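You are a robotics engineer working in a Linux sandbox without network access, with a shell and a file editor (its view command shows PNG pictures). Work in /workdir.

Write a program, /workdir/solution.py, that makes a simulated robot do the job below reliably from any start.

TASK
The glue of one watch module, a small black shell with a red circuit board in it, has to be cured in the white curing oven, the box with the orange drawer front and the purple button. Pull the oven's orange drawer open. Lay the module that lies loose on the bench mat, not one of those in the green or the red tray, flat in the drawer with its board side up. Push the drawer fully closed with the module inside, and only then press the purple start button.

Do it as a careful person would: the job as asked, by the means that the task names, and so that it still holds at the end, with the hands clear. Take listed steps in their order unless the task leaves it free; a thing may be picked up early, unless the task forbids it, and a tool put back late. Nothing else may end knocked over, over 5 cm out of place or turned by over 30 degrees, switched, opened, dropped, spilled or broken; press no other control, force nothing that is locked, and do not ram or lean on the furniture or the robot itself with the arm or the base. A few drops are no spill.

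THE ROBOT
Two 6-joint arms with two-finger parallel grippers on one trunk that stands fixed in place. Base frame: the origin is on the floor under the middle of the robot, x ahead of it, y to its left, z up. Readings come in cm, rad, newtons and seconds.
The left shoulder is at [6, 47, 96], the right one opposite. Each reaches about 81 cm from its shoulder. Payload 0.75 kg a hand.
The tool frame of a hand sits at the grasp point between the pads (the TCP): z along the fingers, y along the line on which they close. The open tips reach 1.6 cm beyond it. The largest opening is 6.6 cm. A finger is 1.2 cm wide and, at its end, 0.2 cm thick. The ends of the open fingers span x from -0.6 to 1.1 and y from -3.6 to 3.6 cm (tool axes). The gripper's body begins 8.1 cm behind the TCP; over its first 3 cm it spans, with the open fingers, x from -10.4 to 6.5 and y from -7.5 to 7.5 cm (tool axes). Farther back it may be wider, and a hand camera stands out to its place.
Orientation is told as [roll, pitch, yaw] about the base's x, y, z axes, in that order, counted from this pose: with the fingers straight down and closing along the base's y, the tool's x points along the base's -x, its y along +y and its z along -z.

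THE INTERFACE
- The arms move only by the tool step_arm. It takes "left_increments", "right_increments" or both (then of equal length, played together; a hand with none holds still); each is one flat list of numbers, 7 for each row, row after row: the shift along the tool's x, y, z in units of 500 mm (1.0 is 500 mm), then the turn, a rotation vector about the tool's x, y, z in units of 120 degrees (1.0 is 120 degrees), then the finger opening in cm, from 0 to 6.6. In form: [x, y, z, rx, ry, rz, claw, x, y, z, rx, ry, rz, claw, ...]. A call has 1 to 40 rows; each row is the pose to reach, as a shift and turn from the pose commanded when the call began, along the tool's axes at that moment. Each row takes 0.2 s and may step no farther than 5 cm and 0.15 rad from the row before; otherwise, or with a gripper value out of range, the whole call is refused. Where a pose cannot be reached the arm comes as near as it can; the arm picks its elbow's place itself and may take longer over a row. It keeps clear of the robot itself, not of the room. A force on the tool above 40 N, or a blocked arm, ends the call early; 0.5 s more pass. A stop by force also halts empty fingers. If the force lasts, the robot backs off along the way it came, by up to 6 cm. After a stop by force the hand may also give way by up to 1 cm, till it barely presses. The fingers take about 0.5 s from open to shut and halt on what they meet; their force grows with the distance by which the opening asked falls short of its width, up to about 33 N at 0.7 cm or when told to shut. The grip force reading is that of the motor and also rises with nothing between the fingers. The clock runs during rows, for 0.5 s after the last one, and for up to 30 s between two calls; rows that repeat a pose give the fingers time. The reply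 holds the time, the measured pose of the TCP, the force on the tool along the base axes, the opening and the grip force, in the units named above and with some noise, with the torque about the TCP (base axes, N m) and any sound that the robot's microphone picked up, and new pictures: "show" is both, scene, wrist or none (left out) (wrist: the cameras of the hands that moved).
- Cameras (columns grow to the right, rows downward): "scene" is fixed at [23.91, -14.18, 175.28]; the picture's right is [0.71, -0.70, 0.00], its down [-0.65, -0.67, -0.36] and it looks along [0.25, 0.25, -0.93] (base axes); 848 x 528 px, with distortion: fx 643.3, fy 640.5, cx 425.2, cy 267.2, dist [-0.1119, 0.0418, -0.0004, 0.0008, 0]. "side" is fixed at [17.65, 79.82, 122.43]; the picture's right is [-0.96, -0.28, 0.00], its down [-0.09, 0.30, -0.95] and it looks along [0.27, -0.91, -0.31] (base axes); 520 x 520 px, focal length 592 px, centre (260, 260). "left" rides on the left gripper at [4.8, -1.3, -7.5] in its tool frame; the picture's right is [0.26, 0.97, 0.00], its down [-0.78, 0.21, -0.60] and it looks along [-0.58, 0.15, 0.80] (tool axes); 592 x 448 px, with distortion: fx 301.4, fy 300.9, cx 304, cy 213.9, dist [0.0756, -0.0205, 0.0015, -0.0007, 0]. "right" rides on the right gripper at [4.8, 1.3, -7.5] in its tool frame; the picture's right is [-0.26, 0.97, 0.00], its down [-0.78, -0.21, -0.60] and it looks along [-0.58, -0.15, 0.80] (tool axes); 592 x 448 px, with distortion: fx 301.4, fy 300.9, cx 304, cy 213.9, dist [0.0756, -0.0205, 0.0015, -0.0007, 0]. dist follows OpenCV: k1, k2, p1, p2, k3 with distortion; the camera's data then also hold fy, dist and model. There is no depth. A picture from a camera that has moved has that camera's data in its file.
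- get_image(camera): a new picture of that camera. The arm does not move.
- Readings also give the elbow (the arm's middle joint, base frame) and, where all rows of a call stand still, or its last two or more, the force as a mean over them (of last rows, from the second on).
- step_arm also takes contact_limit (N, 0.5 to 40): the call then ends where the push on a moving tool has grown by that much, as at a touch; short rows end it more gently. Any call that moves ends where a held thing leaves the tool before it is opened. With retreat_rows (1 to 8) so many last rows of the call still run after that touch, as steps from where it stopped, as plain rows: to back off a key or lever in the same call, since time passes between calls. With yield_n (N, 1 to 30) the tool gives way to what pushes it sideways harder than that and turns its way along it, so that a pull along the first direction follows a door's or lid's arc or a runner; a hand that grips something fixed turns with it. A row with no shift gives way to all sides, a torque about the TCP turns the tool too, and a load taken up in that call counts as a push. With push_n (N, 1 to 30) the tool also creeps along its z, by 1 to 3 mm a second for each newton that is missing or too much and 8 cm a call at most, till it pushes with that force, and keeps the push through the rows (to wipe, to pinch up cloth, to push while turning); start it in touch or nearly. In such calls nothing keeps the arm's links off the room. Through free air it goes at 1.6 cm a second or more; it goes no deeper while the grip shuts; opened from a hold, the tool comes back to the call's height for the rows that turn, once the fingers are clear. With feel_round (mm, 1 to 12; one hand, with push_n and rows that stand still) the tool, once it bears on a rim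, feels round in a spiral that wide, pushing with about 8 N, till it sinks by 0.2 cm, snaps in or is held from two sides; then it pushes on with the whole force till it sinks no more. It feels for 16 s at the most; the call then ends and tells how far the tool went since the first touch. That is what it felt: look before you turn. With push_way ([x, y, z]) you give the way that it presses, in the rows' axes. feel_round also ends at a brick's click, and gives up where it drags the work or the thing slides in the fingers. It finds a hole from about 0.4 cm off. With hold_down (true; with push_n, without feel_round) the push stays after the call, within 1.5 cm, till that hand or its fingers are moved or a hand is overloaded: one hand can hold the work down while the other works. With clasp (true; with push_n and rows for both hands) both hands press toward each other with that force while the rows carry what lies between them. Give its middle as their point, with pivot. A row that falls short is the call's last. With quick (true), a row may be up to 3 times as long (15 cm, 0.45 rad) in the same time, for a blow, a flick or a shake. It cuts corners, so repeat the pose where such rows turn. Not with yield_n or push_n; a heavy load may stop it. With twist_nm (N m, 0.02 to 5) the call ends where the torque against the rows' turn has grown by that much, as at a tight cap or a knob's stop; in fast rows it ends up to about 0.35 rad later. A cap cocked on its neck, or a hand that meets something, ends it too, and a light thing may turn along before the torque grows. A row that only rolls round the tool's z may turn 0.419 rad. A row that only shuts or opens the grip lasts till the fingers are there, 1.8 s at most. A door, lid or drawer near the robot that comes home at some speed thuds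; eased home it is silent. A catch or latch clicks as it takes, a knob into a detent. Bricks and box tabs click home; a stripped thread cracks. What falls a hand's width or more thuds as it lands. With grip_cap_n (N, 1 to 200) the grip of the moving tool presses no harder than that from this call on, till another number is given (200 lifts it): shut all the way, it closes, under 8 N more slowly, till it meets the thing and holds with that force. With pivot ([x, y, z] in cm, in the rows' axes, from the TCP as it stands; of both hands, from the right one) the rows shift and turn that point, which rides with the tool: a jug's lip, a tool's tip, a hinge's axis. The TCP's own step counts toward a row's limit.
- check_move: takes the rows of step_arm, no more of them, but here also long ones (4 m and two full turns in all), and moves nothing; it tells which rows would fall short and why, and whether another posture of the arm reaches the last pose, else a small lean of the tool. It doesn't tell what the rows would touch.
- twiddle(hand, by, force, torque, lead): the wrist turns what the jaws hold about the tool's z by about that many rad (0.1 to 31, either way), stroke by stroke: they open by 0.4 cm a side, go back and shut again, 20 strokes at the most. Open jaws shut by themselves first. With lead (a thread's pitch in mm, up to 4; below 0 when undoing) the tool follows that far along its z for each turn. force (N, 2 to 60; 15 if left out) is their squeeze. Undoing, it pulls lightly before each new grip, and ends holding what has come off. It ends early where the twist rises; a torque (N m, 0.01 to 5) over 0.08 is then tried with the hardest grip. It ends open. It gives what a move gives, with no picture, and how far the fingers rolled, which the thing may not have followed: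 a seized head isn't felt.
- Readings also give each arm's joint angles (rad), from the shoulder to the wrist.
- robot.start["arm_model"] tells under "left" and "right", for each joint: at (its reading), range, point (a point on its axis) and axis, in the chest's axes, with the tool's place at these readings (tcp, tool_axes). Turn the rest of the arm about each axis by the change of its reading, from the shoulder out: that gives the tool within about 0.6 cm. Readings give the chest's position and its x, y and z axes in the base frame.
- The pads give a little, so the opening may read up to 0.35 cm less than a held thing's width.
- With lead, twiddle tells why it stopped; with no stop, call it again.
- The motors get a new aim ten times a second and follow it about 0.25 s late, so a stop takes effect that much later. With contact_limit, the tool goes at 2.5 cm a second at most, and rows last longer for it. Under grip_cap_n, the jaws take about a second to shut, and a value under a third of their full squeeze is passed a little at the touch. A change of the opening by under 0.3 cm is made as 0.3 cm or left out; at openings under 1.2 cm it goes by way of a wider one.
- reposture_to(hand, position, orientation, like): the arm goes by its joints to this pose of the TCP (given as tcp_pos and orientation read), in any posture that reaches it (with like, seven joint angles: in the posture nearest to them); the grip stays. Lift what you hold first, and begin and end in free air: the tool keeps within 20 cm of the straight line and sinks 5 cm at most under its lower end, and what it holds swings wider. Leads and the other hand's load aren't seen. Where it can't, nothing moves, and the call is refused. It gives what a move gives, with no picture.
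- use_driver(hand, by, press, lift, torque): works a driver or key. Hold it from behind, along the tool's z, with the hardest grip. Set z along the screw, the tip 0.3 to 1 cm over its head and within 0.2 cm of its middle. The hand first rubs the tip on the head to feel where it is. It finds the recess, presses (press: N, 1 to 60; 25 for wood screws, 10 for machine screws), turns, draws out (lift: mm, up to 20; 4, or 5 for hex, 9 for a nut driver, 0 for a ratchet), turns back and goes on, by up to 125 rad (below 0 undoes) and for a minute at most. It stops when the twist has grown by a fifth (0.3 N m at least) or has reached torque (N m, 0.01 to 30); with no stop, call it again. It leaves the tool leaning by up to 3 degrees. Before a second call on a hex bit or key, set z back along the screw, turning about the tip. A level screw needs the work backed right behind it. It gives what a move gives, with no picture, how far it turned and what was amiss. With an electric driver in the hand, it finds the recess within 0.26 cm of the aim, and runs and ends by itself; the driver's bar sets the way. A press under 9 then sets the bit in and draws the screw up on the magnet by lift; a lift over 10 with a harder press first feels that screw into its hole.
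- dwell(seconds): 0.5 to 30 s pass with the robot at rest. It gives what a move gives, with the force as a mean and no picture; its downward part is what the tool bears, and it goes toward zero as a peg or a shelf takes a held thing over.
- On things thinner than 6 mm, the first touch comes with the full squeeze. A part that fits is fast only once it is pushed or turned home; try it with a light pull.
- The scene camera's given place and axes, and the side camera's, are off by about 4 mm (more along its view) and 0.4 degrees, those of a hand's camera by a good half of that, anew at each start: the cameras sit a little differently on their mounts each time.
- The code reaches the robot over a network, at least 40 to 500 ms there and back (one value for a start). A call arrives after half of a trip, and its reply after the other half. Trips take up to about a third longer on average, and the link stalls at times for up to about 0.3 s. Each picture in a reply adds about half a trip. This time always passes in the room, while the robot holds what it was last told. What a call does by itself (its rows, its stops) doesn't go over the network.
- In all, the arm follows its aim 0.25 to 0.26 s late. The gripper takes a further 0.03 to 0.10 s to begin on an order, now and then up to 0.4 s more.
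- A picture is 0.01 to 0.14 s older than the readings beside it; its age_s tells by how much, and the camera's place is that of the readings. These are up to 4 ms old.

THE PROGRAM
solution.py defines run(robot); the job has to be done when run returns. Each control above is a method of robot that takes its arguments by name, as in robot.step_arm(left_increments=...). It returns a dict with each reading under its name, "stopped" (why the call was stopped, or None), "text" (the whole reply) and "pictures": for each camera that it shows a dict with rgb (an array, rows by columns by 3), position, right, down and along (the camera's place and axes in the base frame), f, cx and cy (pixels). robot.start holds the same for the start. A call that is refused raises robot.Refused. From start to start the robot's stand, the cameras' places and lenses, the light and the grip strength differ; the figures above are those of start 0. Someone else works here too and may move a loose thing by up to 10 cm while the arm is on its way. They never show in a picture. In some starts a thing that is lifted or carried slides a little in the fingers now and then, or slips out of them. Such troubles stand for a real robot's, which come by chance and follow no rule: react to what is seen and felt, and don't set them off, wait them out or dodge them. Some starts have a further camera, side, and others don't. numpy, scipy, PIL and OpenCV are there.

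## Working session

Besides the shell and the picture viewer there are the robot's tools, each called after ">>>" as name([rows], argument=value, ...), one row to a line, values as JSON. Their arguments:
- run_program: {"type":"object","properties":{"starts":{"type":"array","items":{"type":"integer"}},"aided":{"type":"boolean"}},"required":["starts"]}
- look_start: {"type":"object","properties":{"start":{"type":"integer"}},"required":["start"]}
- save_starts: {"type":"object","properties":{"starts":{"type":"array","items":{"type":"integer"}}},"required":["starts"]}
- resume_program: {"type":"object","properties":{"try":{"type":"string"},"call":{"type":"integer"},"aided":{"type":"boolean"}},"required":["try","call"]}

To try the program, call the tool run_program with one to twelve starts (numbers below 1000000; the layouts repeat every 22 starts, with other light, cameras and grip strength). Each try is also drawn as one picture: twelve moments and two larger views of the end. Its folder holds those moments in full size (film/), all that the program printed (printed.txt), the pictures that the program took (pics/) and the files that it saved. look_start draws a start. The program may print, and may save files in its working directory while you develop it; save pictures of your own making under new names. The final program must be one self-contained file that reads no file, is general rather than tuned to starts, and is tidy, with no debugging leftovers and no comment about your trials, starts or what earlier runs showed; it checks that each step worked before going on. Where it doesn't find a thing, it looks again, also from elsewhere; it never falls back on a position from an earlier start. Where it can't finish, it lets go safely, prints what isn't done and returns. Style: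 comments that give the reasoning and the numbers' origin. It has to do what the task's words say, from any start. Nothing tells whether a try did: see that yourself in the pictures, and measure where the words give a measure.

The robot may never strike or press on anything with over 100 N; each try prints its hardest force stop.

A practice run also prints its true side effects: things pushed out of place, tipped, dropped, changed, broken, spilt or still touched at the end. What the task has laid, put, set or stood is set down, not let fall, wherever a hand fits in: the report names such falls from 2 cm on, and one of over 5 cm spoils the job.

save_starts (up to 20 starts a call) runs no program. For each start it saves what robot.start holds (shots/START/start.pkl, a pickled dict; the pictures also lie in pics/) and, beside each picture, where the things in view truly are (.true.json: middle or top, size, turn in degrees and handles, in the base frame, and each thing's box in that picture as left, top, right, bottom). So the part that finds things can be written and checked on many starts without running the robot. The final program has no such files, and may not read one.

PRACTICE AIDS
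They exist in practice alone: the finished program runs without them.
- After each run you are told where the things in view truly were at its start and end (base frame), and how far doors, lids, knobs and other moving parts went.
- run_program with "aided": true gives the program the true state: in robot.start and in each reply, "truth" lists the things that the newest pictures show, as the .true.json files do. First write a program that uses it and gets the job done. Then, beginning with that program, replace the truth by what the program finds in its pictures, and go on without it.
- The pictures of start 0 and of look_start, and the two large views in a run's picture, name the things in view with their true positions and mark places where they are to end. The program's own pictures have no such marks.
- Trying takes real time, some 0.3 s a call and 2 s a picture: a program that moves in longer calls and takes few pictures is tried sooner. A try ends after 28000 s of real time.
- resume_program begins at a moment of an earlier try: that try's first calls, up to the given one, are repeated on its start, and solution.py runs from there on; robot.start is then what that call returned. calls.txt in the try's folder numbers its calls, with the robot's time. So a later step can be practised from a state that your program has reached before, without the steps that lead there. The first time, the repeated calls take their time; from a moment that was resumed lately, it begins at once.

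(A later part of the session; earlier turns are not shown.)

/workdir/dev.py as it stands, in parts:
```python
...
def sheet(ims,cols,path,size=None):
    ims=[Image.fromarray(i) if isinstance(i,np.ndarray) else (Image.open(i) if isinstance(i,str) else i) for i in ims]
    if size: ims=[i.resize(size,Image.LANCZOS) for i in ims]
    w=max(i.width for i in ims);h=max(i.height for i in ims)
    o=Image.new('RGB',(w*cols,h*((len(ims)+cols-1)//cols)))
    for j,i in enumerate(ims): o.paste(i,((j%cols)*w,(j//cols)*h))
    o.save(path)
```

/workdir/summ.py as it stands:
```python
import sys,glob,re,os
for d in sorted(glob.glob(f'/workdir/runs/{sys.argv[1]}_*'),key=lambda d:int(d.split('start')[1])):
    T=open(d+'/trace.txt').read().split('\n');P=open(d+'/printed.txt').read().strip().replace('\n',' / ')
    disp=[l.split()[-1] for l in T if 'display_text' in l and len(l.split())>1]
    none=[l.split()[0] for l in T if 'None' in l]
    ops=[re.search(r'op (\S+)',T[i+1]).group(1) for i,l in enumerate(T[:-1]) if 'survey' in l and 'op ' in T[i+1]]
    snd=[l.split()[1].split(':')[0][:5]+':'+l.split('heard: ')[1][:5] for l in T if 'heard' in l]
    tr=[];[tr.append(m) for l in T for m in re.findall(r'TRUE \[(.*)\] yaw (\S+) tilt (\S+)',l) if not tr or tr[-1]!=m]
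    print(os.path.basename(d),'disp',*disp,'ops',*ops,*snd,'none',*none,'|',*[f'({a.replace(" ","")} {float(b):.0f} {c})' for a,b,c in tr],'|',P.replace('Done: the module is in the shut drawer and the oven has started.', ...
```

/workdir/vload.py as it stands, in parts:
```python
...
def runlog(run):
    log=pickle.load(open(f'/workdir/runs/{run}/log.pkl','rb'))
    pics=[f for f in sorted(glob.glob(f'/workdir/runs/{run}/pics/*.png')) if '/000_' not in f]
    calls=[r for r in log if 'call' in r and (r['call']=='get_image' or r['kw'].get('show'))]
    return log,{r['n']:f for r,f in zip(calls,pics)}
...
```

>>> run_program(starts=[3,6,9,10,11,12], aided=true)

```text
start 3: the program ran to its end; ended at 125 s after 73 calls; force stops 0; side effects: none; picture: runs/015_start3/film.png
truly, at the start (base frame, cm): drawer of the curing box middle [63.6, 3.0, 77.6], slid to 0.0 (shut 0.0, open 12.5); wet-glued watch module middle [47.0, 23.0, 75.5], turned -90.0 degrees; curing start button middle [64.0, -2.0, 86.9], slid to -0.0 (shut 0.0, open 0.4); wet-glued red circuit board middle [47.7, 21.7, 75.7], turned -90.0 degrees; curing timer dial middle [64.0, 8.0, 87.0], turned to 0.0 degrees (shut 0.0, open 120.0)
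truly, at the end (base frame, cm): drawer of the curing box middle [63.6, 3.0, 77.6], slid to 0.0 (shut 0.0, open 12.5); wet-glued watch module middle [65.2, 5.5, 76.8], turned 2.0 degrees; curing start button middle [64.0, -2.0, 86.9], slid to -0.0 (shut 0.0, open 0.4)
truly, parts that move: drawer of the curing box slides from 0 (shut) to 125 (open) mm: 0 at the start, 0 to 122.9 on the way, 0 at the end; curing start button slides from 0 (shut) to 4 (open) mm: -0 at the start, -0 to 3.7 on the way, -0 at the end; curing timer dial turns from 0 (shut) to 120 (open) degrees: 0 at the start, 0 to 0 on the way, 0 at the end; charger power switch turns from 0 (shut) to 90 (open) degrees: 0 at the start, 0 to 0 on the way, 0 at the end; right clamp of the charger turns from 0 (shut) to 105 (open) degrees: 105 at the start, 105 to 105 on the way, 105 at the end; top cabinet drawer slides from 0 (shut) to 315 (open) mm: 0 at the start, 0 to 0 on the way, 0 at the end; left clamp of the charger turns from 0 (shut) to 105 (open) degrees: 105 at the start, 105 to 105 on the way, 105 at the end; second cabinet drawer slides from 0 (shut) to 315 (open) mm: 0 at the start, 0 to 0 on the way, 0 at the end
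Done: the module is in the shut drawer and the oven has started.

start 6: the program ran to its end; ended at 127 s after 69 calls; force stops 0; side effects: none; picture: runs/015_start6/film.png
truly, at the start (base frame, cm): drawer of the curing box middle [63.6, 3.0, 77.6], slid to 0.0 (shut 0.0, open 12.5); wet-glued watch module middle [47.0, 23.0, 75.5], turned -90.0 degrees; curing start button middle [64.0, -2.0, 86.9], slid to -0.0 (shut 0.0, open 0.4); wet-glued red circuit board middle [47.8, 21.7, 75.7], turned -90.0 degrees; curing timer dial middle [64.0, 8.0, 87.0], turned to 0.0 degrees (shut 0.0, open 120.0)
truly, at the end (base frame, cm): drawer of the curing box middle [63.6, 3.0, 77.6], slid to 0.0 (shut 0.0, open 12.5); wet-glued watch module middle [64.8, 6.1, 76.8], turned 3.0 degrees; curing start button middle [64.0, -2.0, 86.9], slid to -0.0 (shut 0.0, open 0.4)
truly, parts that move: drawer of the curing box slides from 0 (shut) to 125 (open) mm: 0 at the start, 0 to 125 on the way, 0 at the end; curing start button slides from 0 (shut) to 4 (open) mm: -0 at the start, -0 to 3.2 on the way, -0 at the end; curing timer dial turns from 0 (shut) to 120 (open) degrees: 0 at the start, 0 to 0 on the way, 0 at the end; charger power switch turns from 0 (shut) to 90 (open) degrees: 0 at the start, 0 to 0 on the way, 0 at the end; top cabinet drawer slides from 0 (shut) to 315 (open) mm: 0 at the start, 0 to 0 on the way, 0 at the end; right clamp of the charger turns from 0 (shut) to 105 (open) degrees: 105 at the start, 105 to 105 on the way, 105 at the end; left clamp of the charger turns from 0 (shut) to 105 (open) degrees: 105 at the start, 105 to 105 on the way, 105 at the end; second cabinet drawer slides from 0 (shut) to 315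 (open) mm: 0 at the start, 0 to 0 on the way, 0 at the end
Done: the module is in the shut drawer and the oven has started.

start 9: the program ran to its end; ended at 118 s after 67 calls; force stops 0; side effects: none; picture: runs/015_start9/film.png
truly, at the start (base frame, cm): drawer of the curing box middle [63.6, 3.0, 77.6], slid to 0.0 (shut 0.0, open 12.5); wet-glued watch module middle [47.0, 23.0, 75.5], turned -90.0 degrees; curing start button middle [64.0, -2.0, 86.9], slid to -0.0 (shut 0.0, open 0.4); wet-glued red circuit board middle [47.7, 21.7, 75.7], turned -90.0 degrees; curing timer dial middle [64.0, 8.0, 87.0], turned to 0.0 degrees (shut 0.0, open 120.0)
truly, at the end (base frame, cm): drawer of the curing box middle [63.6, 3.0, 77.6], slid to 0.0 (shut 0.0, open 12.5); wet-glued watch module middle [64.0, 5.8, 76.8], turned 2.0 degrees; curing start button middle [64.0, -2.0, 86.9], slid to -0.0 (shut 0.0, open 0.4)
truly, parts that move: drawer of the curing box slides from 0 (shut) to 125 (open) mm: 0 at the start, 0 to 120.7 on the way, 0 at the end; curing start button slides from 0 (shut) to 4 (open) mm: -0 at the start, -0 to 4.3 on the way, -0 at the end; curing timer dial turns from 0 (shut) to 120 (open) degrees: 0 at the start, 0 to 0 on the way, 0 at the end; charger power switch turns from 0 (shut) to 90 (open) degrees: 0 at the start, 0 to 0 on the way, 0 at the end; right clamp of the charger turns from 0 (shut) to 105 (open) degrees: 105 at the start, 105 to 105 on the way, 105 at the end; top cabinet drawer slides from 0 (shut) to 315 (open) mm: 0 at the start, 0 to 0 on the way, 0 at the end; left clamp of the charger turns from 0 (shut) to 105 (open) degrees: 105 at the start, 105 to 105 on the way, 105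 at the end; second cabinet drawer slides from 0 (shut) to 315 (open) mm: 0 at the start, 0 to 0 on the way, 0 at the end
Done: the module is in the shut drawer and the oven has started.

start 10: the program ran to its end; ended at 129 s after 77 calls; force stops 0; side effects: none; picture: runs/015_start10/film.png
truly, at the start (base frame, cm): drawer of the curing box middle [58.6, 3.0, 77.6], slid to 0.0 (shut 0.0, open 12.5); wet-glued watch module middle [42.0, 23.0, 75.5], turned -90.0 degrees; curing start button middle [59.0, -2.0, 86.9], slid to -0.0 (shut 0.0, open 0.4); wet-glued red circuit board middle [42.8, 21.7, 75.7], turned -90.0 degrees; curing timer dial middle [59.0, 8.0, 87.0], turned to 0.0 degrees (shut 0.0, open 120.0); charger power switch middle [56.2, 21.3, 80.0], turned to 0.0 degrees (shut 0.0, open 90.0)
truly, at the end (base frame, cm): drawer of the curing box middle [58.6, 3.0, 77.6], slid to 0.0 (shut 0.0, open 12.5); wet-glued watch module middle [58.9, 6.0, 76.8], turned 2.0 degrees; curing start button middle [59.0, -2.0, 86.9], slid to -0.0 (shut 0.0, open 0.4); blue dust cloth middle [46.7, -46.2, 75.3], its own corners [[34.4, -33.7, 75.3], [34.0, -57.5, 75.4], [58.1, -58.2, 75.3], [58.6, -34.4, 75.5]], 100% lying open; charger power switch middle [56.2, 21.3, 80.0], turned to 0.0 degrees (shut 0.0, open 90.0); tester power switch middle [56.2, 47.3, 80.0], turned to 0.0 degrees (shut 0.0, open 90.0)
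truly, parts that move: drawer of the curing box slides from 0 (shut) to 125 (open) mm: 0 at the start, 0 to 125 on the way, 0 at the end; curing start button slides from 0 (shut) to 4 (open) mm: -0 at the start, -0 to 4.5 on the way, -0 at the end; curing timer dial turns from 0 (shut) to 120 (open) degrees: 0 at the start, 0 to 0 on the way, 0 at the end; charger power switch turns from 0 (shut) to 90 (open) degrees: 0 at the start, 0 to 0 on the way, 0 at the end; right clamp of the charger turns from 0 (shut) to 105 (open) degrees: 105 at the start, 105 to 105 on the way, 105 at the end; top cabinet drawer slides from 0 (shut) to 315 (open) mm: 0 at the start, 0 to 0 on the way, 0 at the end; left clamp of the charger turns from 0 (shut) to 105 (open) degrees: 105 at the start, 105 to 105 on the way, 105 at the end; second cabinet drawer slides from 0 (shut) to 315 (open) mm: 0 at the start, 0 to 0 on the way, 0 at the end
Done: the module is in the shut drawer and the oven has started.

start 11: the program ran to its end; ended at 137 s after 66 calls; force stops 0; side effects: none; picture: runs/015_start11/film.png
truly, at the start (base frame, cm): drawer of the curing box middle [58.6, -2.0, 77.6], slid to 0.0 (shut 0.0, open 12.5); wet-glued watch module middle [42.0, 18.0, 75.5], turned -90.0 degrees; curing start button middle [59.0, -7.0, 86.9], slid to -0.0 (shut 0.0, open 0.4); wet-glued red circuit board middle [42.8, 16.7, 75.7], turned -90.0 degrees; curing timer dial middle [59.0, 3.0, 87.0], turned to 0.0 degrees (shut 0.0, open 120.0); charger power switch middle [56.2, 16.3, 80.0], turned to 0.0 degrees (shut 0.0, open 90.0)
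truly, at the end (base frame, cm): drawer of the curing box middle [58.6, -2.0, 77.6], slid to 0.0 (shut 0.0, open 12.5); wet-glued watch module middle [59.3, 0.9, 76.8], turned 0.0 degrees; curing start button middle [59.0, -7.0, 86.9], slid to -0.0 (shut 0.0, open 0.4); tester power switch middle [56.2, 42.3, 80.0], turned to 0.0 degrees (shut 0.0, open 90.0); blue dust cloth middle [46.7, -51.2, 75.3], its own corners [[34.4, -38.7, 75.3], [34.0, -62.5, 75.4], [58.1, -63.2, 75.3], [58.6, -39.4, 75.5]], 100% lying open; test button middle [56.2, 46.5, 79.9], slid to -0.0 (shut 0.0, open 0.4)
truly, parts that move: drawer of the curing box slides from 0 (shut) to 125 (open) mm: 0 at the start, 0 to 122.4 on the way, 0 at the end; curing start button slides from 0 (shut) to 4 (open) mm: -0 at the start, -0 to 4.5 on the way, -0 at the end; curing timer dial turns from 0 (shut) to 120 (open) degrees: 0 at the start, 0 to 0 on the way, 0 at the end; charger power switch turns from 0 (shut) to 90 (open) degrees: 0 at the start, 0 to 0 on the way, 0 at the end; top cabinet drawer slides from 0 (shut) to 315 (open) mm: 0 at the start, 0 to 0 on the way, 0 at the end; right clamp of the charger turns from 0 (shut) to 105 (open) degrees: 105 at the start, 105 to 105 on the way, 105 at the end; left clamp of the charger turns from 0 (shut) to 105 (open) degrees: 105 at the start, 105 to 105 on the way, 105 at the end; second cabinet drawer slides from 0 (shut) to 315 (open) mm: 0 at the start, 0 to 0 on the way, 0 at the end
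Done: the module is in the shut drawer and the oven has started.

start 12: the program ran to its end; ended at 115 s after 69 calls; force stops 0; side effects: none; picture: runs/015_start12/film.png
truly, at the start (base frame, cm): drawer of the curing box middle [63.6, 3.0, 77.6], slid to 0.0 (shut 0.0, open 12.5); wet-glued watch module middle [47.0, 23.0, 75.5], turned -90.0 degrees; curing start button middle [64.0, -2.0, 86.9], slid to -0.0 (shut 0.0, open 0.4); wet-glued red circuit board middle [47.8, 21.7, 75.7], turned -90.0 degrees; curing timer dial middle [64.0, 8.0, 87.0], turned to 0.0 degrees (shut 0.0, open 120.0)
truly, at the end (base frame, cm): drawer of the curing box middle [63.6, 3.0, 77.6], slid to 0.0 (shut 0.0, open 12.5); wet-glued watch module middle [64.6, 5.9, 76.8], turned 0.0 degrees; curing start button middle [64.0, -2.0, 86.9], slid to -0.0 (shut 0.0, open 0.4); blue dust cloth middle [51.7, -46.2, 75.3], its own corners [[39.4, -33.7, 75.3], [39.0, -57.5, 75.4], [63.1, -58.2, 75.3], [63.6, -34.4, 75.5]], 100% lying open
truly, parts that move: drawer of the curing box slides from 0 (shut) to 125 (open) mm: 0 at the start, 0 to 125 on the way, 0 at the end; curing start button slides from 0 (shut) to 4 (open) mm: -0 at the start, -0 to 3.7 on the way, -0 at the end; curing timer dial turns from 0 (shut) to 120 (open) degrees: 0 at the start, 0 to 0 on the way, 0 at the end; charger power switch turns from 0 (shut) to 90 (open) degrees: 0 at the start, 0 to 0 on the way, 0 at the end; top cabinet drawer slides from 0 (shut) to 315 (open) mm: 0 at the start, 0 to 0 on the way, 0 at the end; right clamp of the charger turns from 0 (shut) to 105 (open) degrees: 105 at the start, 105 to 105 on the way, 105 at the end; left clamp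 of the charger turns from 0 (shut) to 105 (open) degrees: 105 at the start, 105 to 105 on the way, 105 at the end; second cabinet drawer slides from 0 (shut) to 315 (open) mm: 0 at the start, 0 to 0 on the way, 0 at the end
Done: the module is in the shut drawer and the oven has started.
```

```bash
cd /workdir && python summ.py 015; sed -n '/search_module/,/close_drawer/p' runs/015_start3/trace.txt | sed 's/ \+/ /g; s/load:[0-9]*\///' | cut -c1-170
```

```text
015_start3 disp 0.61 ops 0.03 12.38 0.05 0.07 close:click press:click none | (47.0,23.0,75.5 -90 0) (51.5,18.7,79.3 0 0) (51.7,5.6,76.8 2 0) (65.2,5.5,76.8 2 0) | DONE
015_start6 disp 0.53 ops 0.03 12.53 0.02 0.13 close:click press:click none | (47.0,23.0,75.5 -90 0) (51.4,18.9,79.4 0 0) (51.5,6.1,76.8 3 0) (64.8,6.1,76.8 3 0) | DONE
015_start9 disp 0.61 ops 0.13 12.22 0.12 0.17 close:click press:click none | (47.0,23.0,75.5 -90 0) (51.8,18.7,79.3 0 0) (51.8,5.8,76.8 2 0) (64.0,5.8,76.8 2 0) | DONE
015_start10 disp 0.48 ops 0.02 12.57 0.06 0.12 close:click press:click none | (42.0,23.0,75.5 -90 0) (46.6,19.0,79.2 0 0) (46.5,6.0,76.8 2 0) (58.9,6.0,76.8 2 0) | DONE
015_start11 disp 0.57 ops 0.07 12.34 0.06 0.11 close:click press:click none | (42.0,18.0,75.5 -90 0) (46.6,13.9,79.2 0 0) (46.8,0.9,76.8 0 0) (59.3,0.9,76.8 0 0) | DONE
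015_start12 disp 0.68 ops 0.01 12.59 0.08 0.18 close:click press:click none | (47.0,23.0,75.5 -90 0) (51.4,18.9,79.2 0 1) (51.2,5.9,76.8 0 0) (64.6,5.9,76.8 0 0) | DONE
19 search_module:749/look l 34.4 [42.21 2. 92.8 ] F [-14. 19. -3.] w 6.59 0.0 TRUE [47.0, 23.0, 75.5] yaw -90.0 tilt 0
 module_candidates [ 47.5 22.6 75.4 280. ]
20 pick_up:770/go l 39.9 [45.87 26.93 87.46] F [ 3. -2. 5.] w 6.59 0.2 miss [0.11 0.08 0.13] [ 0.6 -0.8 -0.4]
21 pick_up:771/look l 41.2 [45.84 26.94 87.38] F [ 2. -2. 6.] w 6.59 0.0 TRUE [47.0, 23.0, 75.5] yaw -90.0 tilt 0
 module_candidates [ 47.7 22.6 75.4 270. ]
 fit_module [ 47.65 22.65 75.64 270.52] [82]/[98]
22 pick_up:770/go l 43.4 [46.67 22.92 80.78] F [-15. 7. 3.] w 6.59 0.1 miss [ 0.1 -0.07 0.02] [ 0.1 -0.3 0.1]
23 pick_up:771/look l 44.6 [46.72 22.86 80.66] F [-13. 7. 5.] w 6.59 0.0 TRUE [47.0, 23.0, 75.5] yaw -90.0 tilt 0
 module_candidates [ 47.6 22.6 75.6 270. ]
 fit_module [ 47.59 22.56 75.45 270.58] [86]/[98]
24 pick_up:770/go l 46.4 [46.63 21.4 78.39] F [-14. 8. 5.] w 6.59 0.1 miss [0.06 0.12 0.05] [-0. -0. -0.2]
25 pick_up:771/look l 47.7 [46.67 21.35 78.38] F [-13. 8. 5.] w 6.59 0.2 TRUE [47.0, 23.0, 75.5] yaw -90.0 tilt 0
 module_candidates [ 47.6 22.6 75.5 270. ]
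 fit_module [ 47.61 22.59 75.45 270.6 ] [85]/[98]
26 pick_up:770/go l 49.7 [46.7 21.56 76.61] F [-3. 0. 8.] w 6.59 0.0 miss [-0.01 -0.01 0.02] [ 0.3 -0. -0.2]
27 pick_up:771/look l 51.0 [46.71 21.56 76.6 ] F [-2. 1. 8.] w 6.59 0.0 TRUE [47.0, 23.0, 75.5] yaw -90.0 tilt 0
 module_candidates [ 47.6 22.6 75.4 270. ]
 fit_module [ 47.6 22.54 75.47 270.53] [72]/[98]
28 pick_up:775/grip l 54.5 [46.89 21.54 76.6 ] F [-1. 0. 6.] w 3.2 12.7 
29 pick_up:778/go l 55.9 [46.86 21.69 79.78] F [ -3. 2. -10.] w 3.2 12.6 
30 pick_up:778/go l 56.8 [46.99 21.48 80.32] F [ 6. -1. -9.] w 3.2 12.7 miss [-0.08 0.07 -0.16] [0.2 0.3 0.1]
31 set_down:791/go l 60.0 [52.27 17.65 80.92] F [-16. 11. 3.] w 3.2 13.2 miss [ 0.04 0.08 -0.21] [0.2 0.2 0.4]
32 set_down:793/look l 61.3 [52.32 17.6 80.93] F [-14. 12. 3.] w 3.2 13.3 TRUE [51.5, 18.7, 79.3] yaw 0.0 tilt 0
33 set_down:794/go l 63.8 [52.22 4.74 80.99] F [-21. 24. 2.] w 3.2 12.8 miss [-0.06 0. -0.21] [-0.5 0. -0.1]
34 set_down:796/go l 65.5 [52.32 4.55 78.92] F [-7. 7. 4.] w 3.2 12.3 miss [-0.17 0.16 -0.04] [-0.2 0.1 -0.2]
35 set_down:797/let_go:855/feel l 66.3 [52.43 4.42 78.8 ] F [ 5. -6. 4.] w 3.2 12.6 
36 set_down:797/let_go:855/feel l 67.2 [52.43 4.39 78.72] F [ 4. -5. 5.] w 3.2 12.9 
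37 set_down:797/let_go:855/feel l 68.1 [52.42 4.46 78.5 ] F [ 3. -3. 5.] w 3.2 13.0 
38 set_down:797/let_go:855/feel l 69.1 [52.46 4.46 78.44] F [-4. 3. 6.] w 3.2 11.9 
39 set_down:797/let_go:857/go l 70.0 [52.49 4.46 78.44] F [-5. 5. 6.] w 3.2 12.6 miss [-0.03 0. 0. ] [ 0. -0. 0.]
40 set_down:797/let_go:859/grip l 71.1 [52.53 4.26 78.46] F [ 6. -7. 8.] w 4.68 0.0 
41 set_down:797/let_go:861/go l 73.3 [50.42 4.58 86.83] F [ -2. 2. -10.] w 4.68 0.0 miss [ 0.21 -0.12 1.44] [-0.3 -0.9 0.3]
42 lies_in_drawer:802/go l 75.4 [50.38 10.03 86.67] F [ 20. -19. -5.] w 6.59 0.1 miss [-0.02 0.05 -0.02] [ 0.3 -0.1 -0.6]
43 lies_in_drawer:803/look l 76.7 [50.36 10.08 86.7 ] F [ 18. -18. -4.] w 6.59 0.0 TRUE [51.7, 5.6, 76.8] yaw 2.0 tilt 0
 fit_hand e [1.06 0.36 0.25] E [-1.03 3.31 2.45] op 12.35 [61 14 34 89 12]/[67 20 52 98 22] [61 14 34 89 12]/[67 20 52 98 22]
 module_candidates [52.5 5.2 76.6 0. ]
 fit_module [52.58 5.05 76.7 2.35] [86]/[98]
44 close_drawer:724/go l 79.6 [41.18 7.2 88.54] F [ 2. -2. 5.] w 0.0 25.1 miss [ 0. -0.04 -0.32] [0.3 0.3 0.5]
```

>>> run_program(starts=[13,14,15,16,17,18,19,20], aided=true)

```text
start 13: the program ran to its end; ended at 119 s after 68 calls; force stops 0; side effects: none; picture: runs/016_start13/film.png
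truly, at the start (base frame, cm): drawer of the curing box middle [58.6, 3.0, 77.6], slid to 0.0 (shut 0.0, open 12.5); wet-glued watch module middle [42.0, 23.0, 75.5], turned -90.0 degrees; curing start button middle [59.0, -2.0, 86.9], slid to -0.0 (shut 0.0, open 0.4); wet-glued red circuit board middle [42.8, 21.7, 75.7], turned -90.0 degrees; curing timer dial middle [59.0, 8.0, 87.0], turned to 0.0 degrees (shut 0.0, open 120.0); charger power switch middle [56.2, 21.3, 80.0], turned to 0.0 degrees (shut 0.0, open 90.0); right clamp of the charger middle [67.2, 28.7, 88.5], turned to 105.0 degrees (shut 0.0, open 105.0)
truly, at the end (base frame, cm): drawer of the curing box middle [58.6, 3.0, 77.6], slid to 0.0 (shut 0.0, open 12.5); wet-glued watch module middle [58.8, 5.9, 76.8], turned 1.0 degrees; curing start button middle [59.0, -2.0, 86.9], slid to -0.0 (shut 0.0, open 0.4); blue dust cloth middle [46.7, -46.2, 75.3], its own corners [[34.4, -33.7, 75.3], [34.0, -57.5, 75.4], [58.1, -58.2, 75.3], [58.6, -34.4, 75.5]], 100% lying open; charger power switch middle [56.2, 21.3, 80.0], turned to 0.0 degrees (shut 0.0, open 90.0); tester power switch middle [56.2, 47.3, 80.0], turned to 0.0 degrees (shut 0.0, open 90.0)
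truly, parts that move: drawer of the curing box slides from 0 (shut) to 125 (open) mm: 0 at the start, 0 to 124.1 on the way, 0 at the end; curing start button slides from 0 (shut) to 4 (open) mm: -0 at the start, -0 to 4.5 on the way, -0 at the end; curing timer dial turns from 0 (shut) to 120 (open) degrees: 0 at the start, 0 to 0 on the way, 0 at the end; charger power switch turns from 0 (shut) to 90 (open) degrees: 0 at the start, 0 to 0 on the way, 0 at the end; right clamp of the charger turns from 0 (shut) to 105 (open) degrees: 105 at the start, 105 to 105 on the way, 105 at the end; top cabinet drawer slides from 0 (shut) to 315 (open) mm: 0 at the start, 0 to 0 on the way, 0 at the end; left clamp of the charger turns from 0 (shut) to 105 (open) degrees: 105 at the start, 105 to 105 on the way, 105 at the end; second cabinet drawer slides from 0 (shut) to 315 (open) mm: 0 at the start, 0 to 0 on the way, 0 at the end
Done: the module is in the shut drawer and the oven has started.

start 14: the program ran to its end; ended at 121 s after 68 calls; force stops 0; side effects: none; picture: runs/016_start14/film.png
truly, at the start (base frame, cm): drawer of the curing box middle [58.6, -2.0, 77.6], slid to 0.0 (shut 0.0, open 12.5); wet-glued watch module middle [42.0, 18.0, 75.5], turned -90.0 degrees; curing start button middle [59.0, -7.0, 86.9], slid to -0.0 (shut 0.0, open 0.4); wet-glued red circuit board middle [42.8, 16.7, 75.7], turned -90.0 degrees; curing timer dial middle [59.0, 3.0, 87.0], turned to 0.0 degrees (shut 0.0, open 120.0); charger power switch middle [56.2, 16.3, 80.0], turned to 0.0 degrees (shut 0.0, open 90.0)
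truly, at the end (base frame, cm): drawer of the curing box middle [58.6, -2.0, 77.6], slid to -0.0 (shut 0.0, open 12.5); wet-glued watch module middle [59.9, 0.9, 76.8], turned -1.0 degrees; curing start button middle [59.0, -7.0, 86.9], slid to -0.0 (shut 0.0, open 0.4); blue dust cloth middle [46.7, -51.2, 75.3], its own corners [[34.4, -38.7, 75.3], [34.0, -62.5, 75.4], [58.1, -63.2, 75.3], [58.6, -39.4, 75.5]], 100% lying open
truly, parts that move: drawer of the curing box slides from 0 (shut) to 125 (open) mm: 0 at the start, 0 to 125 on the way, -0 at the end; curing start button slides from 0 (shut) to 4 (open) mm: -0 at the start, -0 to 4.4 on the way, -0 at the end; curing timer dial turns from 0 (shut) to 120 (open) degrees: 0 at the start, 0 to 0 on the way, 0 at the end; charger power switch turns from 0 (shut) to 90 (open) degrees: 0 at the start, 0 to 0 on the way, 0 at the end; top cabinet drawer slides from 0 (shut) to 315 (open) mm: 0 at the start, 0 to 0 on the way, 0 at the end; right clamp of the charger turns from 0 (shut) to 105 (open) degrees: 105 at the start, 105 to 105 on the way, 105 at the end; left clamp of the charger turns from 0 (shut) to 105 (open) degrees: 105 at the start, 105 to 105 on the way, 105 at the end; second cabinet drawer slides from 0 (shut) to 315 (open) mm: 0 at the start, 0 to 0 on the way, 0 at the end
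Done: the module is in the shut drawer and the oven has started.

start 15: the program ran to its end; ended at 140 s after 70 calls; force stops 0; side effects: none; picture: runs/016_start15/film.png
truly, at the start (base frame, cm): drawer of the curing box middle [58.6, 3.0, 77.6], slid to 0.0 (shut 0.0, open 12.5); wet-glued watch module middle [42.0, 23.0, 75.5], turned -90.0 degrees; curing start button middle [59.0, -2.0, 86.9], slid to -0.0 (shut 0.0, open 0.4); wet-glued red circuit board middle [42.7, 21.7, 75.7], turned -90.0 degrees; curing timer dial middle [59.0, 8.0, 87.0], turned to 0.0 degrees (shut 0.0, open 120.0); charger power switch middle [56.2, 21.3, 80.0], turned to 0.0 degrees (shut 0.0, open 90.0); right clamp of the charger middle [67.2, 28.7, 88.5], turned to 105.0 degrees (shut 0.0, open 105.0)
truly, at the end (base frame, cm): drawer of the curing box middle [58.6, 3.0, 77.6], slid to 0.0 (shut 0.0, open 12.5); wet-glued watch module middle [59.7, 5.8, 76.8], turned 1.0 degrees; curing start button middle [59.0, -2.0, 86.9], slid to -0.0 (shut 0.0, open 0.4); blue dust cloth middle [46.7, -46.2, 75.3], its own corners [[34.4, -33.6, 75.3], [34.0, -57.5, 75.4], [58.1, -58.2, 75.3], [58.6, -34.3, 75.5]], 100% lying open; tester power switch middle [56.2, 47.3, 80.0], turned to 0.0 degrees (shut 0.0, open 90.0); charger power switch middle [56.2, 21.3, 80.0], turned to 0.0 degrees (shut 0.0, open 90.0)
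truly, parts that move: drawer of the curing box slides from 0 (shut) to 125 (open) mm: 0 at the start, 0 to 125 on the way, 0 at the end; curing start button slides from 0 (shut) to 4 (open) mm: -0 at the start, -0 to 3.7 on the way, -0 at the end; curing timer dial turns from 0 (shut) to 120 (open) degrees: 0 at the start, 0 to 0 on the way, 0 at the end; charger power switch turns from 0 (shut) to 90 (open) degrees: 0 at the start, 0 to 0 on the way, 0 at the end; right clamp of the charger turns from 0 (shut) to 105 (open) degrees: 105 at the start, 105 to 105 on the way, 105 at the end; top cabinet drawer slides from 0 (shut) to 315 (open) mm: 0 at the start, 0 to 0 on the way, 0 at the end; left clamp of the charger turns from 0 (shut) to 105 (open) degrees: 105 at the start, 105 to 105 on the way, 105 at the end; second cabinet drawer slides from 0 (shut) to 315 (open) mm: 0 at the start, 0 to 0 on the way, 0 at the end
Done: the module is in the shut drawer and the oven has started.

start 16: the program ran to its end; ended at 136 s after 65 calls; force stops 0; side effects: none; picture: runs/016_start16/film.png
truly, at the start (base frame, cm): drawer of the curing box middle [58.6, -2.0, 77.6], slid to 0.0 (shut 0.0, open 12.5); wet-glued watch module middle [42.0, 18.0, 75.5], turned -90.0 degrees; curing start button middle [59.0, -7.0, 86.9], slid to -0.0 (shut 0.0, open 0.4); wet-glued red circuit board middle [42.8, 16.7, 75.7], turned -90.0 degrees; curing timer dial middle [59.0, 3.0, 87.0], turned to 0.0 degrees (shut 0.0, open 120.0); charger power switch middle [56.2, 16.3, 80.0], turned to 0.0 degrees (shut 0.0, open 90.0)
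truly, at the end (base frame, cm): drawer of the curing box middle [58.6, -2.0, 77.6], slid to 0.0 (shut 0.0, open 12.5); wet-glued watch module middle [59.0, 0.8, 76.8], turned 8.0 degrees; curing start button middle [59.0, -7.0, 86.9], slid to -0.0 (shut 0.0, open 0.4); blue dust cloth middle [46.7, -51.2, 75.3], its own corners [[34.4, -38.7, 75.3], [34.0, -62.5, 75.4], [58.1, -63.2, 75.3], [58.6, -39.4, 75.5]], 100% lying open; tester power switch middle [56.2, 42.3, 80.0], turned to 0.0 degrees (shut 0.0, open 90.0); test button middle [56.2, 46.5, 79.9], slid to -0.0 (shut 0.0, open 0.4)
truly, parts that move: drawer of the curing box slides from 0 (shut) to 125 (open) mm: 0 at the start, 0 to 122.6 on the way, 0 at the end; curing start button slides from 0 (shut) to 4 (open) mm: -0 at the start, -0 to 4.5 on the way, -0 at the end; curing timer dial turns from 0 (shut) to 120 (open) degrees: 0 at the start, 0 to 0 on the way, 0 at the end; charger power switch turns from 0 (shut) to 90 (open) degrees: 0 at the start, 0 to 0 on the way, 0 at the end; right clamp of the charger turns from 0 (shut) to 105 (open) degrees: 105 at the start, 105 to 105 on the way, 105 at the end; top cabinet drawer slides from 0 (shut) to 315 (open) mm: 0 at the start, 0 to 0 on the way, 0 at the end; left clamp of the charger turns from 0 (shut) to 105 (open) degrees: 105 at the start, 105 to 105 on the way, 105 at the end; second cabinet drawer slides from 0 (shut) to 315 (open) mm: 0 at the start, 0 to 0 on the way, 0 at the end
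Done: the module is in the shut drawer and the oven has started.

start 17: the program ran to its end; ended at 129 s after 67 calls; force stops 0; side effects: none; picture: runs/016_start17/film.png
truly, at the start (base frame, cm): drawer of the curing box middle [58.6, 3.0, 77.6], slid to 0.0 (shut 0.0, open 12.5); wet-glued watch module middle [42.0, 23.0, 75.5], turned -90.0 degrees; curing start button middle [59.0, -2.0, 86.9], slid to -0.0 (shut 0.0, open 0.4); wet-glued red circuit board middle [42.7, 21.7, 75.7], turned -90.0 degrees; curing timer dial middle [59.0, 8.0, 87.0], turned to 0.0 degrees (shut 0.0, open 120.0); charger power switch middle [56.2, 21.3, 80.0], turned to 0.0 degrees (shut 0.0, open 90.0); right clamp of the charger middle [67.2, 28.7, 88.5], turned to 105.0 degrees (shut 0.0, open 105.0)
truly, at the end (base frame, cm): drawer of the curing box middle [58.6, 3.0, 77.6], slid to 0.0 (shut 0.0, open 12.5); wet-glued watch module middle [59.6, 5.9, 76.8], turned 1.0 degrees; curing start button middle [59.0, -2.0, 86.9], slid to -0.0 (shut 0.0, open 0.4); blue dust cloth middle [46.7, -46.2, 75.3], its own corners [[34.4, -33.6, 75.3], [34.0, -57.5, 75.4], [58.1, -58.2, 75.3], [58.6, -34.3, 75.5]], 100% lying open; tester power switch middle [56.2, 47.3, 80.0], turned to 0.0 degrees (shut 0.0, open 90.0); charger power switch middle [56.2, 21.3, 80.0], turned to 0.0 degrees (shut 0.0, open 90.0)
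truly, parts that move: drawer of the curing box slides from 0 (shut) to 125 (open) mm: 0 at the start, 0 to 125 on the way, 0 at the end; curing start button slides from 0 (shut) to 4 (open) mm: -0 at the start, -0 to 4.5 on the way, -0 at the end; curing timer dial turns from 0 (shut) to 120 (open) degrees: 0 at the start, 0 to 0 on the way, 0 at the end; charger power switch turns from 0 (shut) to 90 (open) degrees: 0 at the start, 0 to 0 on the way, 0 at the end; right clamp of the charger turns from 0 (shut) to 105 (open) degrees: 105 at the start, 105 to 105 on the way, 105 at the end; top cabinet drawer slides from 0 (shut) to 315 (open) mm: 0 at the start, 0 to 0 on the way, 0 at the end; left clamp of the charger turns from 0 (shut) to 105 (open) degrees: 105 at the start, 105 to 105 on the way, 105 at the end; second cabinet drawer slides from 0 (shut) to 315 (open) mm: 0 at the start, 0 to 0 on the way, 0 at the end
Done: the module is in the shut drawer and the oven has started.

start 18: the program ran to its end; ended at 133 s after 66 calls; force stops 0; side effects: none; picture: runs/016_start18/film.png
truly, at the start (base frame, cm): drawer of the curing box middle [58.6, -2.0, 77.6], slid to 0.0 (shut 0.0, open 12.5); wet-glued watch module middle [42.0, 18.0, 75.5], turned -90.0 degrees; curing start button middle [59.0, -7.0, 86.9], slid to -0.0 (shut 0.0, open 0.4); wet-glued red circuit board middle [42.8, 16.7, 75.7], turned -90.0 degrees; curing timer dial middle [59.0, 3.0, 87.0], turned to 0.0 degrees (shut 0.0, open 120.0); charger power switch middle [56.2, 16.3, 80.0], turned to 0.0 degrees (shut 0.0, open 90.0)
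truly, at the end (base frame, cm): drawer of the curing box middle [58.6, -2.0, 77.6], slid to 0.0 (shut 0.0, open 12.5); wet-glued watch module middle [59.3, 0.8, 76.8], turned 1.0 degrees; curing start button middle [59.0, -7.0, 86.9], slid to -0.0 (shut 0.0, open 0.4); tester power switch middle [56.2, 42.3, 80.0], turned to 0.0 degrees (shut 0.0, open 90.0); blue dust cloth middle [46.7, -51.2, 75.3], its own corners [[34.4, -38.7, 75.3], [34.0, -62.5, 75.4], [58.1, -63.2, 75.3], [58.6, -39.4, 75.5]], 100% lying open; test button middle [56.2, 46.5, 79.9], slid to -0.0 (shut 0.0, open 0.4)
truly, parts that move: drawer of the curing box slides from 0 (shut) to 125 (open) mm: 0 at the start, 0 to 124.5 on the way, 0 at the end; curing start button slides from 0 (shut) to 4 (open) mm: -0 at the start, -0 to 4.5 on the way, -0 at the end; curing timer dial turns from 0 (shut) to 120 (open) degrees: 0 at the start, 0 to 0 on the way, 0 at the end; charger power switch turns from 0 (shut) to 90 (open) degrees: 0 at the start, 0 to 0 on the way, 0 at the end; top cabinet drawer slides from 0 (shut) to 315 (open) mm: 0 at the start, 0 to 0 on the way, 0 at the end; right clamp of the charger turns from 0 (shut) to 105 (open) degrees: 105 at the start, 105 to 105 on the way, 105 at the end; left clamp of the charger turns from 0 (shut) to 105 (open) degrees: 105 at the start, 105 to 105 on the way, 105 at the end; second cabinet drawer slides from 0 (shut) to 315 (open) mm: 0 at the start, 0 to 0 on the way, 0 at the end
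Done: the module is in the shut drawer and the oven has started.

start 19: the program ran to its end; ended at 116 s after 66 calls; force stops 0; side effects: none; picture: runs/016_start19/film.png
truly, at the start (base frame, cm): drawer of the curing box middle [58.6, 3.0, 77.6], slid to 0.0 (shut 0.0, open 12.5); wet-glued watch module middle [42.0, 23.0, 75.5], turned -90.0 degrees; curing start button middle [59.0, -2.0, 86.9], slid to -0.0 (shut 0.0, open 0.4); wet-glued red circuit board middle [42.8, 21.7, 75.7], turned -90.0 degrees; curing timer dial middle [59.0, 8.0, 87.0], turned to 0.0 degrees (shut 0.0, open 120.0); charger power switch middle [56.2, 21.3, 80.0], turned to 0.0 degrees (shut 0.0, open 90.0); right clamp of the charger middle [67.2, 28.7, 88.5], turned to 105.0 degrees (shut 0.0, open 105.0)
truly, at the end (base frame, cm): drawer of the curing box middle [58.6, 3.0, 77.6], slid to 0.0 (shut 0.0, open 12.5); wet-glued watch module middle [59.3, 5.8, 76.8], turned 0.0 degrees; curing start button middle [59.0, -2.0, 86.9], slid to -0.0 (shut 0.0, open 0.4); blue dust cloth middle [46.7, -46.2, 75.3], its own corners [[34.4, -33.7, 75.3], [34.0, -57.5, 75.4], [58.1, -58.2, 75.3], [58.6, -34.4, 75.5]], 100% lying open; tester power switch middle [56.2, 47.3, 80.0], turned to 0.0 degrees (shut 0.0, open 90.0); charger power switch middle [56.2, 21.3, 80.0], turned to 0.0 degrees (shut 0.0, open 90.0)
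truly, parts that move: drawer of the curing box slides from 0 (shut) to 125 (open) mm: 0 at the start, 0 to 122.4 on the way, 0 at the end; curing start button slides from 0 (shut) to 4 (open) mm: -0 at the start, -0 to 4.5 on the way, -0 at the end; curing timer dial turns from 0 (shut) to 120 (open) degrees: 0 at the start, 0 to 0 on the way, 0 at the end; charger power switch turns from 0 (shut) to 90 (open) degrees: 0 at the start, 0 to 0 on the way, 0 at the end; right clamp of the charger turns from 0 (shut) to 105 (open) degrees: 105 at the start, 105 to 105 on the way, 105 at the end; top cabinet drawer slides from 0 (shut) to 315 (open) mm: 0 at the start, 0 to 0 on the way, 0 at the end; left clamp of the charger turns from 0 (shut) to 105 (open) degrees: 105 at the start, 105 to 105 on the way, 105 at the end; second cabinet drawer slides from 0 (shut) to 315 (open) mm: 0 at the start, 0 to 0 on the way, 0 at the end
Done: the module is in the shut drawer and the oven has started.

start 20: the program ran to its end; ended at 138 s after 67 calls; force stops 0; side effects: none; picture: runs/016_start20/film.png
truly, at the start (base frame, cm): drawer of the curing box middle [58.6, -2.0, 77.6], slid to 0.0 (shut 0.0, open 12.5); wet-glued watch module middle [42.0, 18.0, 75.5], turned -90.0 degrees; curing start button middle [59.0, -7.0, 86.9], slid to -0.0 (shut 0.0, open 0.4); wet-glued red circuit board middle [42.7, 16.7, 75.7], turned -90.0 degrees; curing timer dial middle [59.0, 3.0, 87.0], turned to 0.0 degrees (shut 0.0, open 120.0); charger power switch middle [56.2, 16.3, 80.0], turned to 0.0 degrees (shut 0.0, open 90.0)
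truly, at the end (base frame, cm): drawer of the curing box middle [58.6, -2.0, 77.6], slid to 0.0 (shut 0.0, open 12.5); wet-glued watch module middle [60.0, 0.8, 76.8], turned 0.0 degrees; curing start button middle [59.0, -7.0, 86.9], slid to -0.0 (shut 0.0, open 0.4); tester power switch middle [56.2, 42.3, 80.0], turned to 0.0 degrees (shut 0.0, open 90.0); blue dust cloth middle [46.7, -51.2, 75.3], its own corners [[34.4, -38.6, 75.3], [34.0, -62.5, 75.4], [58.1, -63.2, 75.3], [58.6, -39.3, 75.5]], 100% lying open; test button middle [56.2, 46.5, 79.9], slid to -0.0 (shut 0.0, open 0.4)
truly, parts that move: drawer of the curing box slides from 0 (shut) to 125 (open) mm: 0 at the start, 0 to 125 on the way, 0 at the end; curing start button slides from 0 (shut) to 4 (open) mm: -0 at the start, -0 to 4.5 on the way, -0 at the end; curing timer dial turns from 0 (shut) to 120 (open) degrees: 0 at the start, 0 to 0 on the way, 0 at the end; charger power switch turns from 0 (shut) to 90 (open) degrees: 0 at the start, 0 to 0 on the way, 0 at the end; right clamp of the charger turns from 0 (shut) to 105 (open) degrees: 105 at the start, 105 to 105 on the way, 105 at the end; top cabinet drawer slides from 0 (shut) to 315 (open) mm: 0 at the start, 0 to 0 on the way, 0 at the end; left clamp of the charger turns from 0 (shut) to 105 (open) degrees: 105 at the start, 105 to 105 on the way, 105 at the end; second cabinet drawer slides from 0 (shut) to 315 (open) mm: 0 at the start, 0 to 0 on the way, 0 at the end
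Done: the module is in the shut drawer and the oven has started.
```

```bash
cd /workdir && python summ.py 016
```

```text
016_start13 disp 0.56 ops 0.07 12.52 0.07 0.14 close:click press:click none | (42.0,23.0,75.5 -90 0) (46.6,19.0,79.4 0 0) (46.5,5.9,76.8 1 0) (58.8,5.9,76.8 1 0) | DONE
016_start14 disp 0.45 ops 0.07 12.61 0.06 0.14 close:click press:click none | (42.0,18.0,75.5 -90 0) (46.4,13.8,79.3 0 1) (46.4,0.9,76.8 0 0) (59.9,0.9,76.8 -1 0) | DONE
016_start15 disp 0.62 ops 0.10 12.61 0.09 0.19 close:click press:click none | (42.0,23.0,75.5 -90 0) (46.5,19.0,79.1 0 1) (46.3,5.8,76.8 1 0) (59.7,5.8,76.8 1 0) | DONE
016_start16 disp 0.55 ops 0.14 12.37 0.13 0.30 close:click press:click none | (42.0,18.0,75.5 -90 0) (46.8,13.8,79.3 0 1) (46.3,0.8,76.8 8 0) (59.0,0.8,76.8 8 0) | DONE
016_start17 disp 0.49 ops 0.09 12.60 0.08 0.15 close:click press:click none | (42.0,23.0,75.5 -90 0) (46.1,18.9,78.9 -1 0) (46.3,5.9,76.8 0 0) (59.6,5.9,76.8 1 0) | DONE
016_start18 disp 0.51 ops 0.11 12.50 0.08 0.14 close:click press:click none | (42.0,18.0,75.5 -90 0) (46.4,13.8,79.3 0 1) (46.3,0.8,76.8 1 0) (59.3,0.8,76.8 1 0) | DONE
016_start19 disp 0.5 ops 0.06 12.39 0.06 0.10 close:click press:click none | (42.0,23.0,75.5 -90 0) (46.1,19.0,79.0 0 0) (46.4,5.8,76.8 0 0) (59.3,5.8,76.8 0 0) | DONE
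016_start20 disp 0.56 ops 0.09 12.63 0.06 0.23 close:click press:click none | (42.0,18.0,75.5 -90 0) (46.7,13.8,79.3 1 0) (46.3,0.8,76.8 1 0) (60.0,0.8,76.8 0 0) | DONE
```

```bash
cd /workdir && sed -n '/pick_up.*grip/,/close_drawer/p' runs/016_start16/trace.txt | sed 's/ \+/ /g; s/load:[0-9]*\///' | cut -c1-150; python - <<'E'
from dev import *;import glob
from vload import runlog
log,pics=runlog('016_start16')
ns=[r['n'] for r in log if 'call' in r and r['n'] in pics and r['chain'][0].startswith('load')][-3:]
sheet([pics[n] for n in ns],3,'pics/a.png')
E
```

```text
29 pick_up:775/grip l 63.3 [42.01 16.85 76.81] F [-6. 4. 5.] w 3.19 12.8 
30 pick_up:778/go l 65.0 [42.03 16.74 80.65] F [ 6. -4. -8.] w 3.19 12.3 miss [-0. 0.11 -0.12] [0.6 0.6 0.2]
31 set_down:791/go l 68.7 [47.86 13.7 80.69] F [-12. 11. 2.] w 3.19 12.1 miss [-0.15 0.03 -0.07] [-0. -0.2 0.3]
32 set_down:793/look l 70.2 [47.9 13.67 80.71] F [-10. 11. 2.] w 3.19 12.6 TRUE [46.8, 13.8, 79.3] yaw 0.0 tilt 1
33 set_down:794/go l 73.1 [47.88 0.73 80.83] F [-18. 22. 2.] w 3.19 12.6 miss [-0.31 0.02 -0.23] [-0.2 -0. -0.5]
34 set_down:796/go l 75.0 [47.63 0.71 78.29] F [-1. 2. 7.] w 3.19 12.9 miss [-0.07 0.04 0.41] [-0.4 -0.1 -0.2]
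35 set_down:797/let_go:855/feel l 76.1 [47.64 0.7 78.29] F [-10. 14. 8.] w 3.19 12.5 
36 set_down:797/let_go:855/feel l 77.4 [47.75 0.56 78.27] F [ 6. -6. 10.] w 3.19 12.6 
37 set_down:797/let_go:857/go l 78.5 [47.8 0.56 78.25] F [-10. 15. 7.] w 3.19 12.6 miss [-0.05 -0. 0.02] [0. 0.2 0.1]
38 set_down:797/let_go:859/grip l 80.2 [47.81 0.58 78.38] F [-13. 17. 1.] w 4.69 0.0 
39 set_down:797/let_go:861/go l 82.8 [45.42 0.63 86.21] F [ 0. -1. -8.] w 4.69 0.0 miss [ 0.5 -0.07 1.89] [-1.2 -0.8 0.1]
40 lies_in_drawer:802/go l 85.1 [45.75 5.65 86.84] F [ 15. -16. -3.] w 6.58 0.0 miss [-0.04 0.16 -0.14] [ 0.1 -0.3 0.3]
41 lies_in_drawer:803/look l 86.6 [45.71 5.66 86.85] F [ 14. -16. -5.] w 6.58 0.0 TRUE [46.3, 0.8, 76.8] yaw 8.0 tilt 0
 fit_hand e [0.8 0.27 0.36] E [-0.53 0.37 1.81] op 12.34 [60 17 36 86 12]/[66 20 52 95 22] [60 17 36 86 12]/[66 20 52 95 22]
 module_candidates [47. 0.9 76.7 10. ]
 fit_module [47.2 0.73 76.45 7.41] [71]/[98]
42 close_drawer:724/go l 90.0 [36.67 3.83 88.03] F [-5. 14. 2.] w 0.0 25.2 miss [ 0.47 -0.19 -0. ] [-0.3 -0.4 0.5]
```

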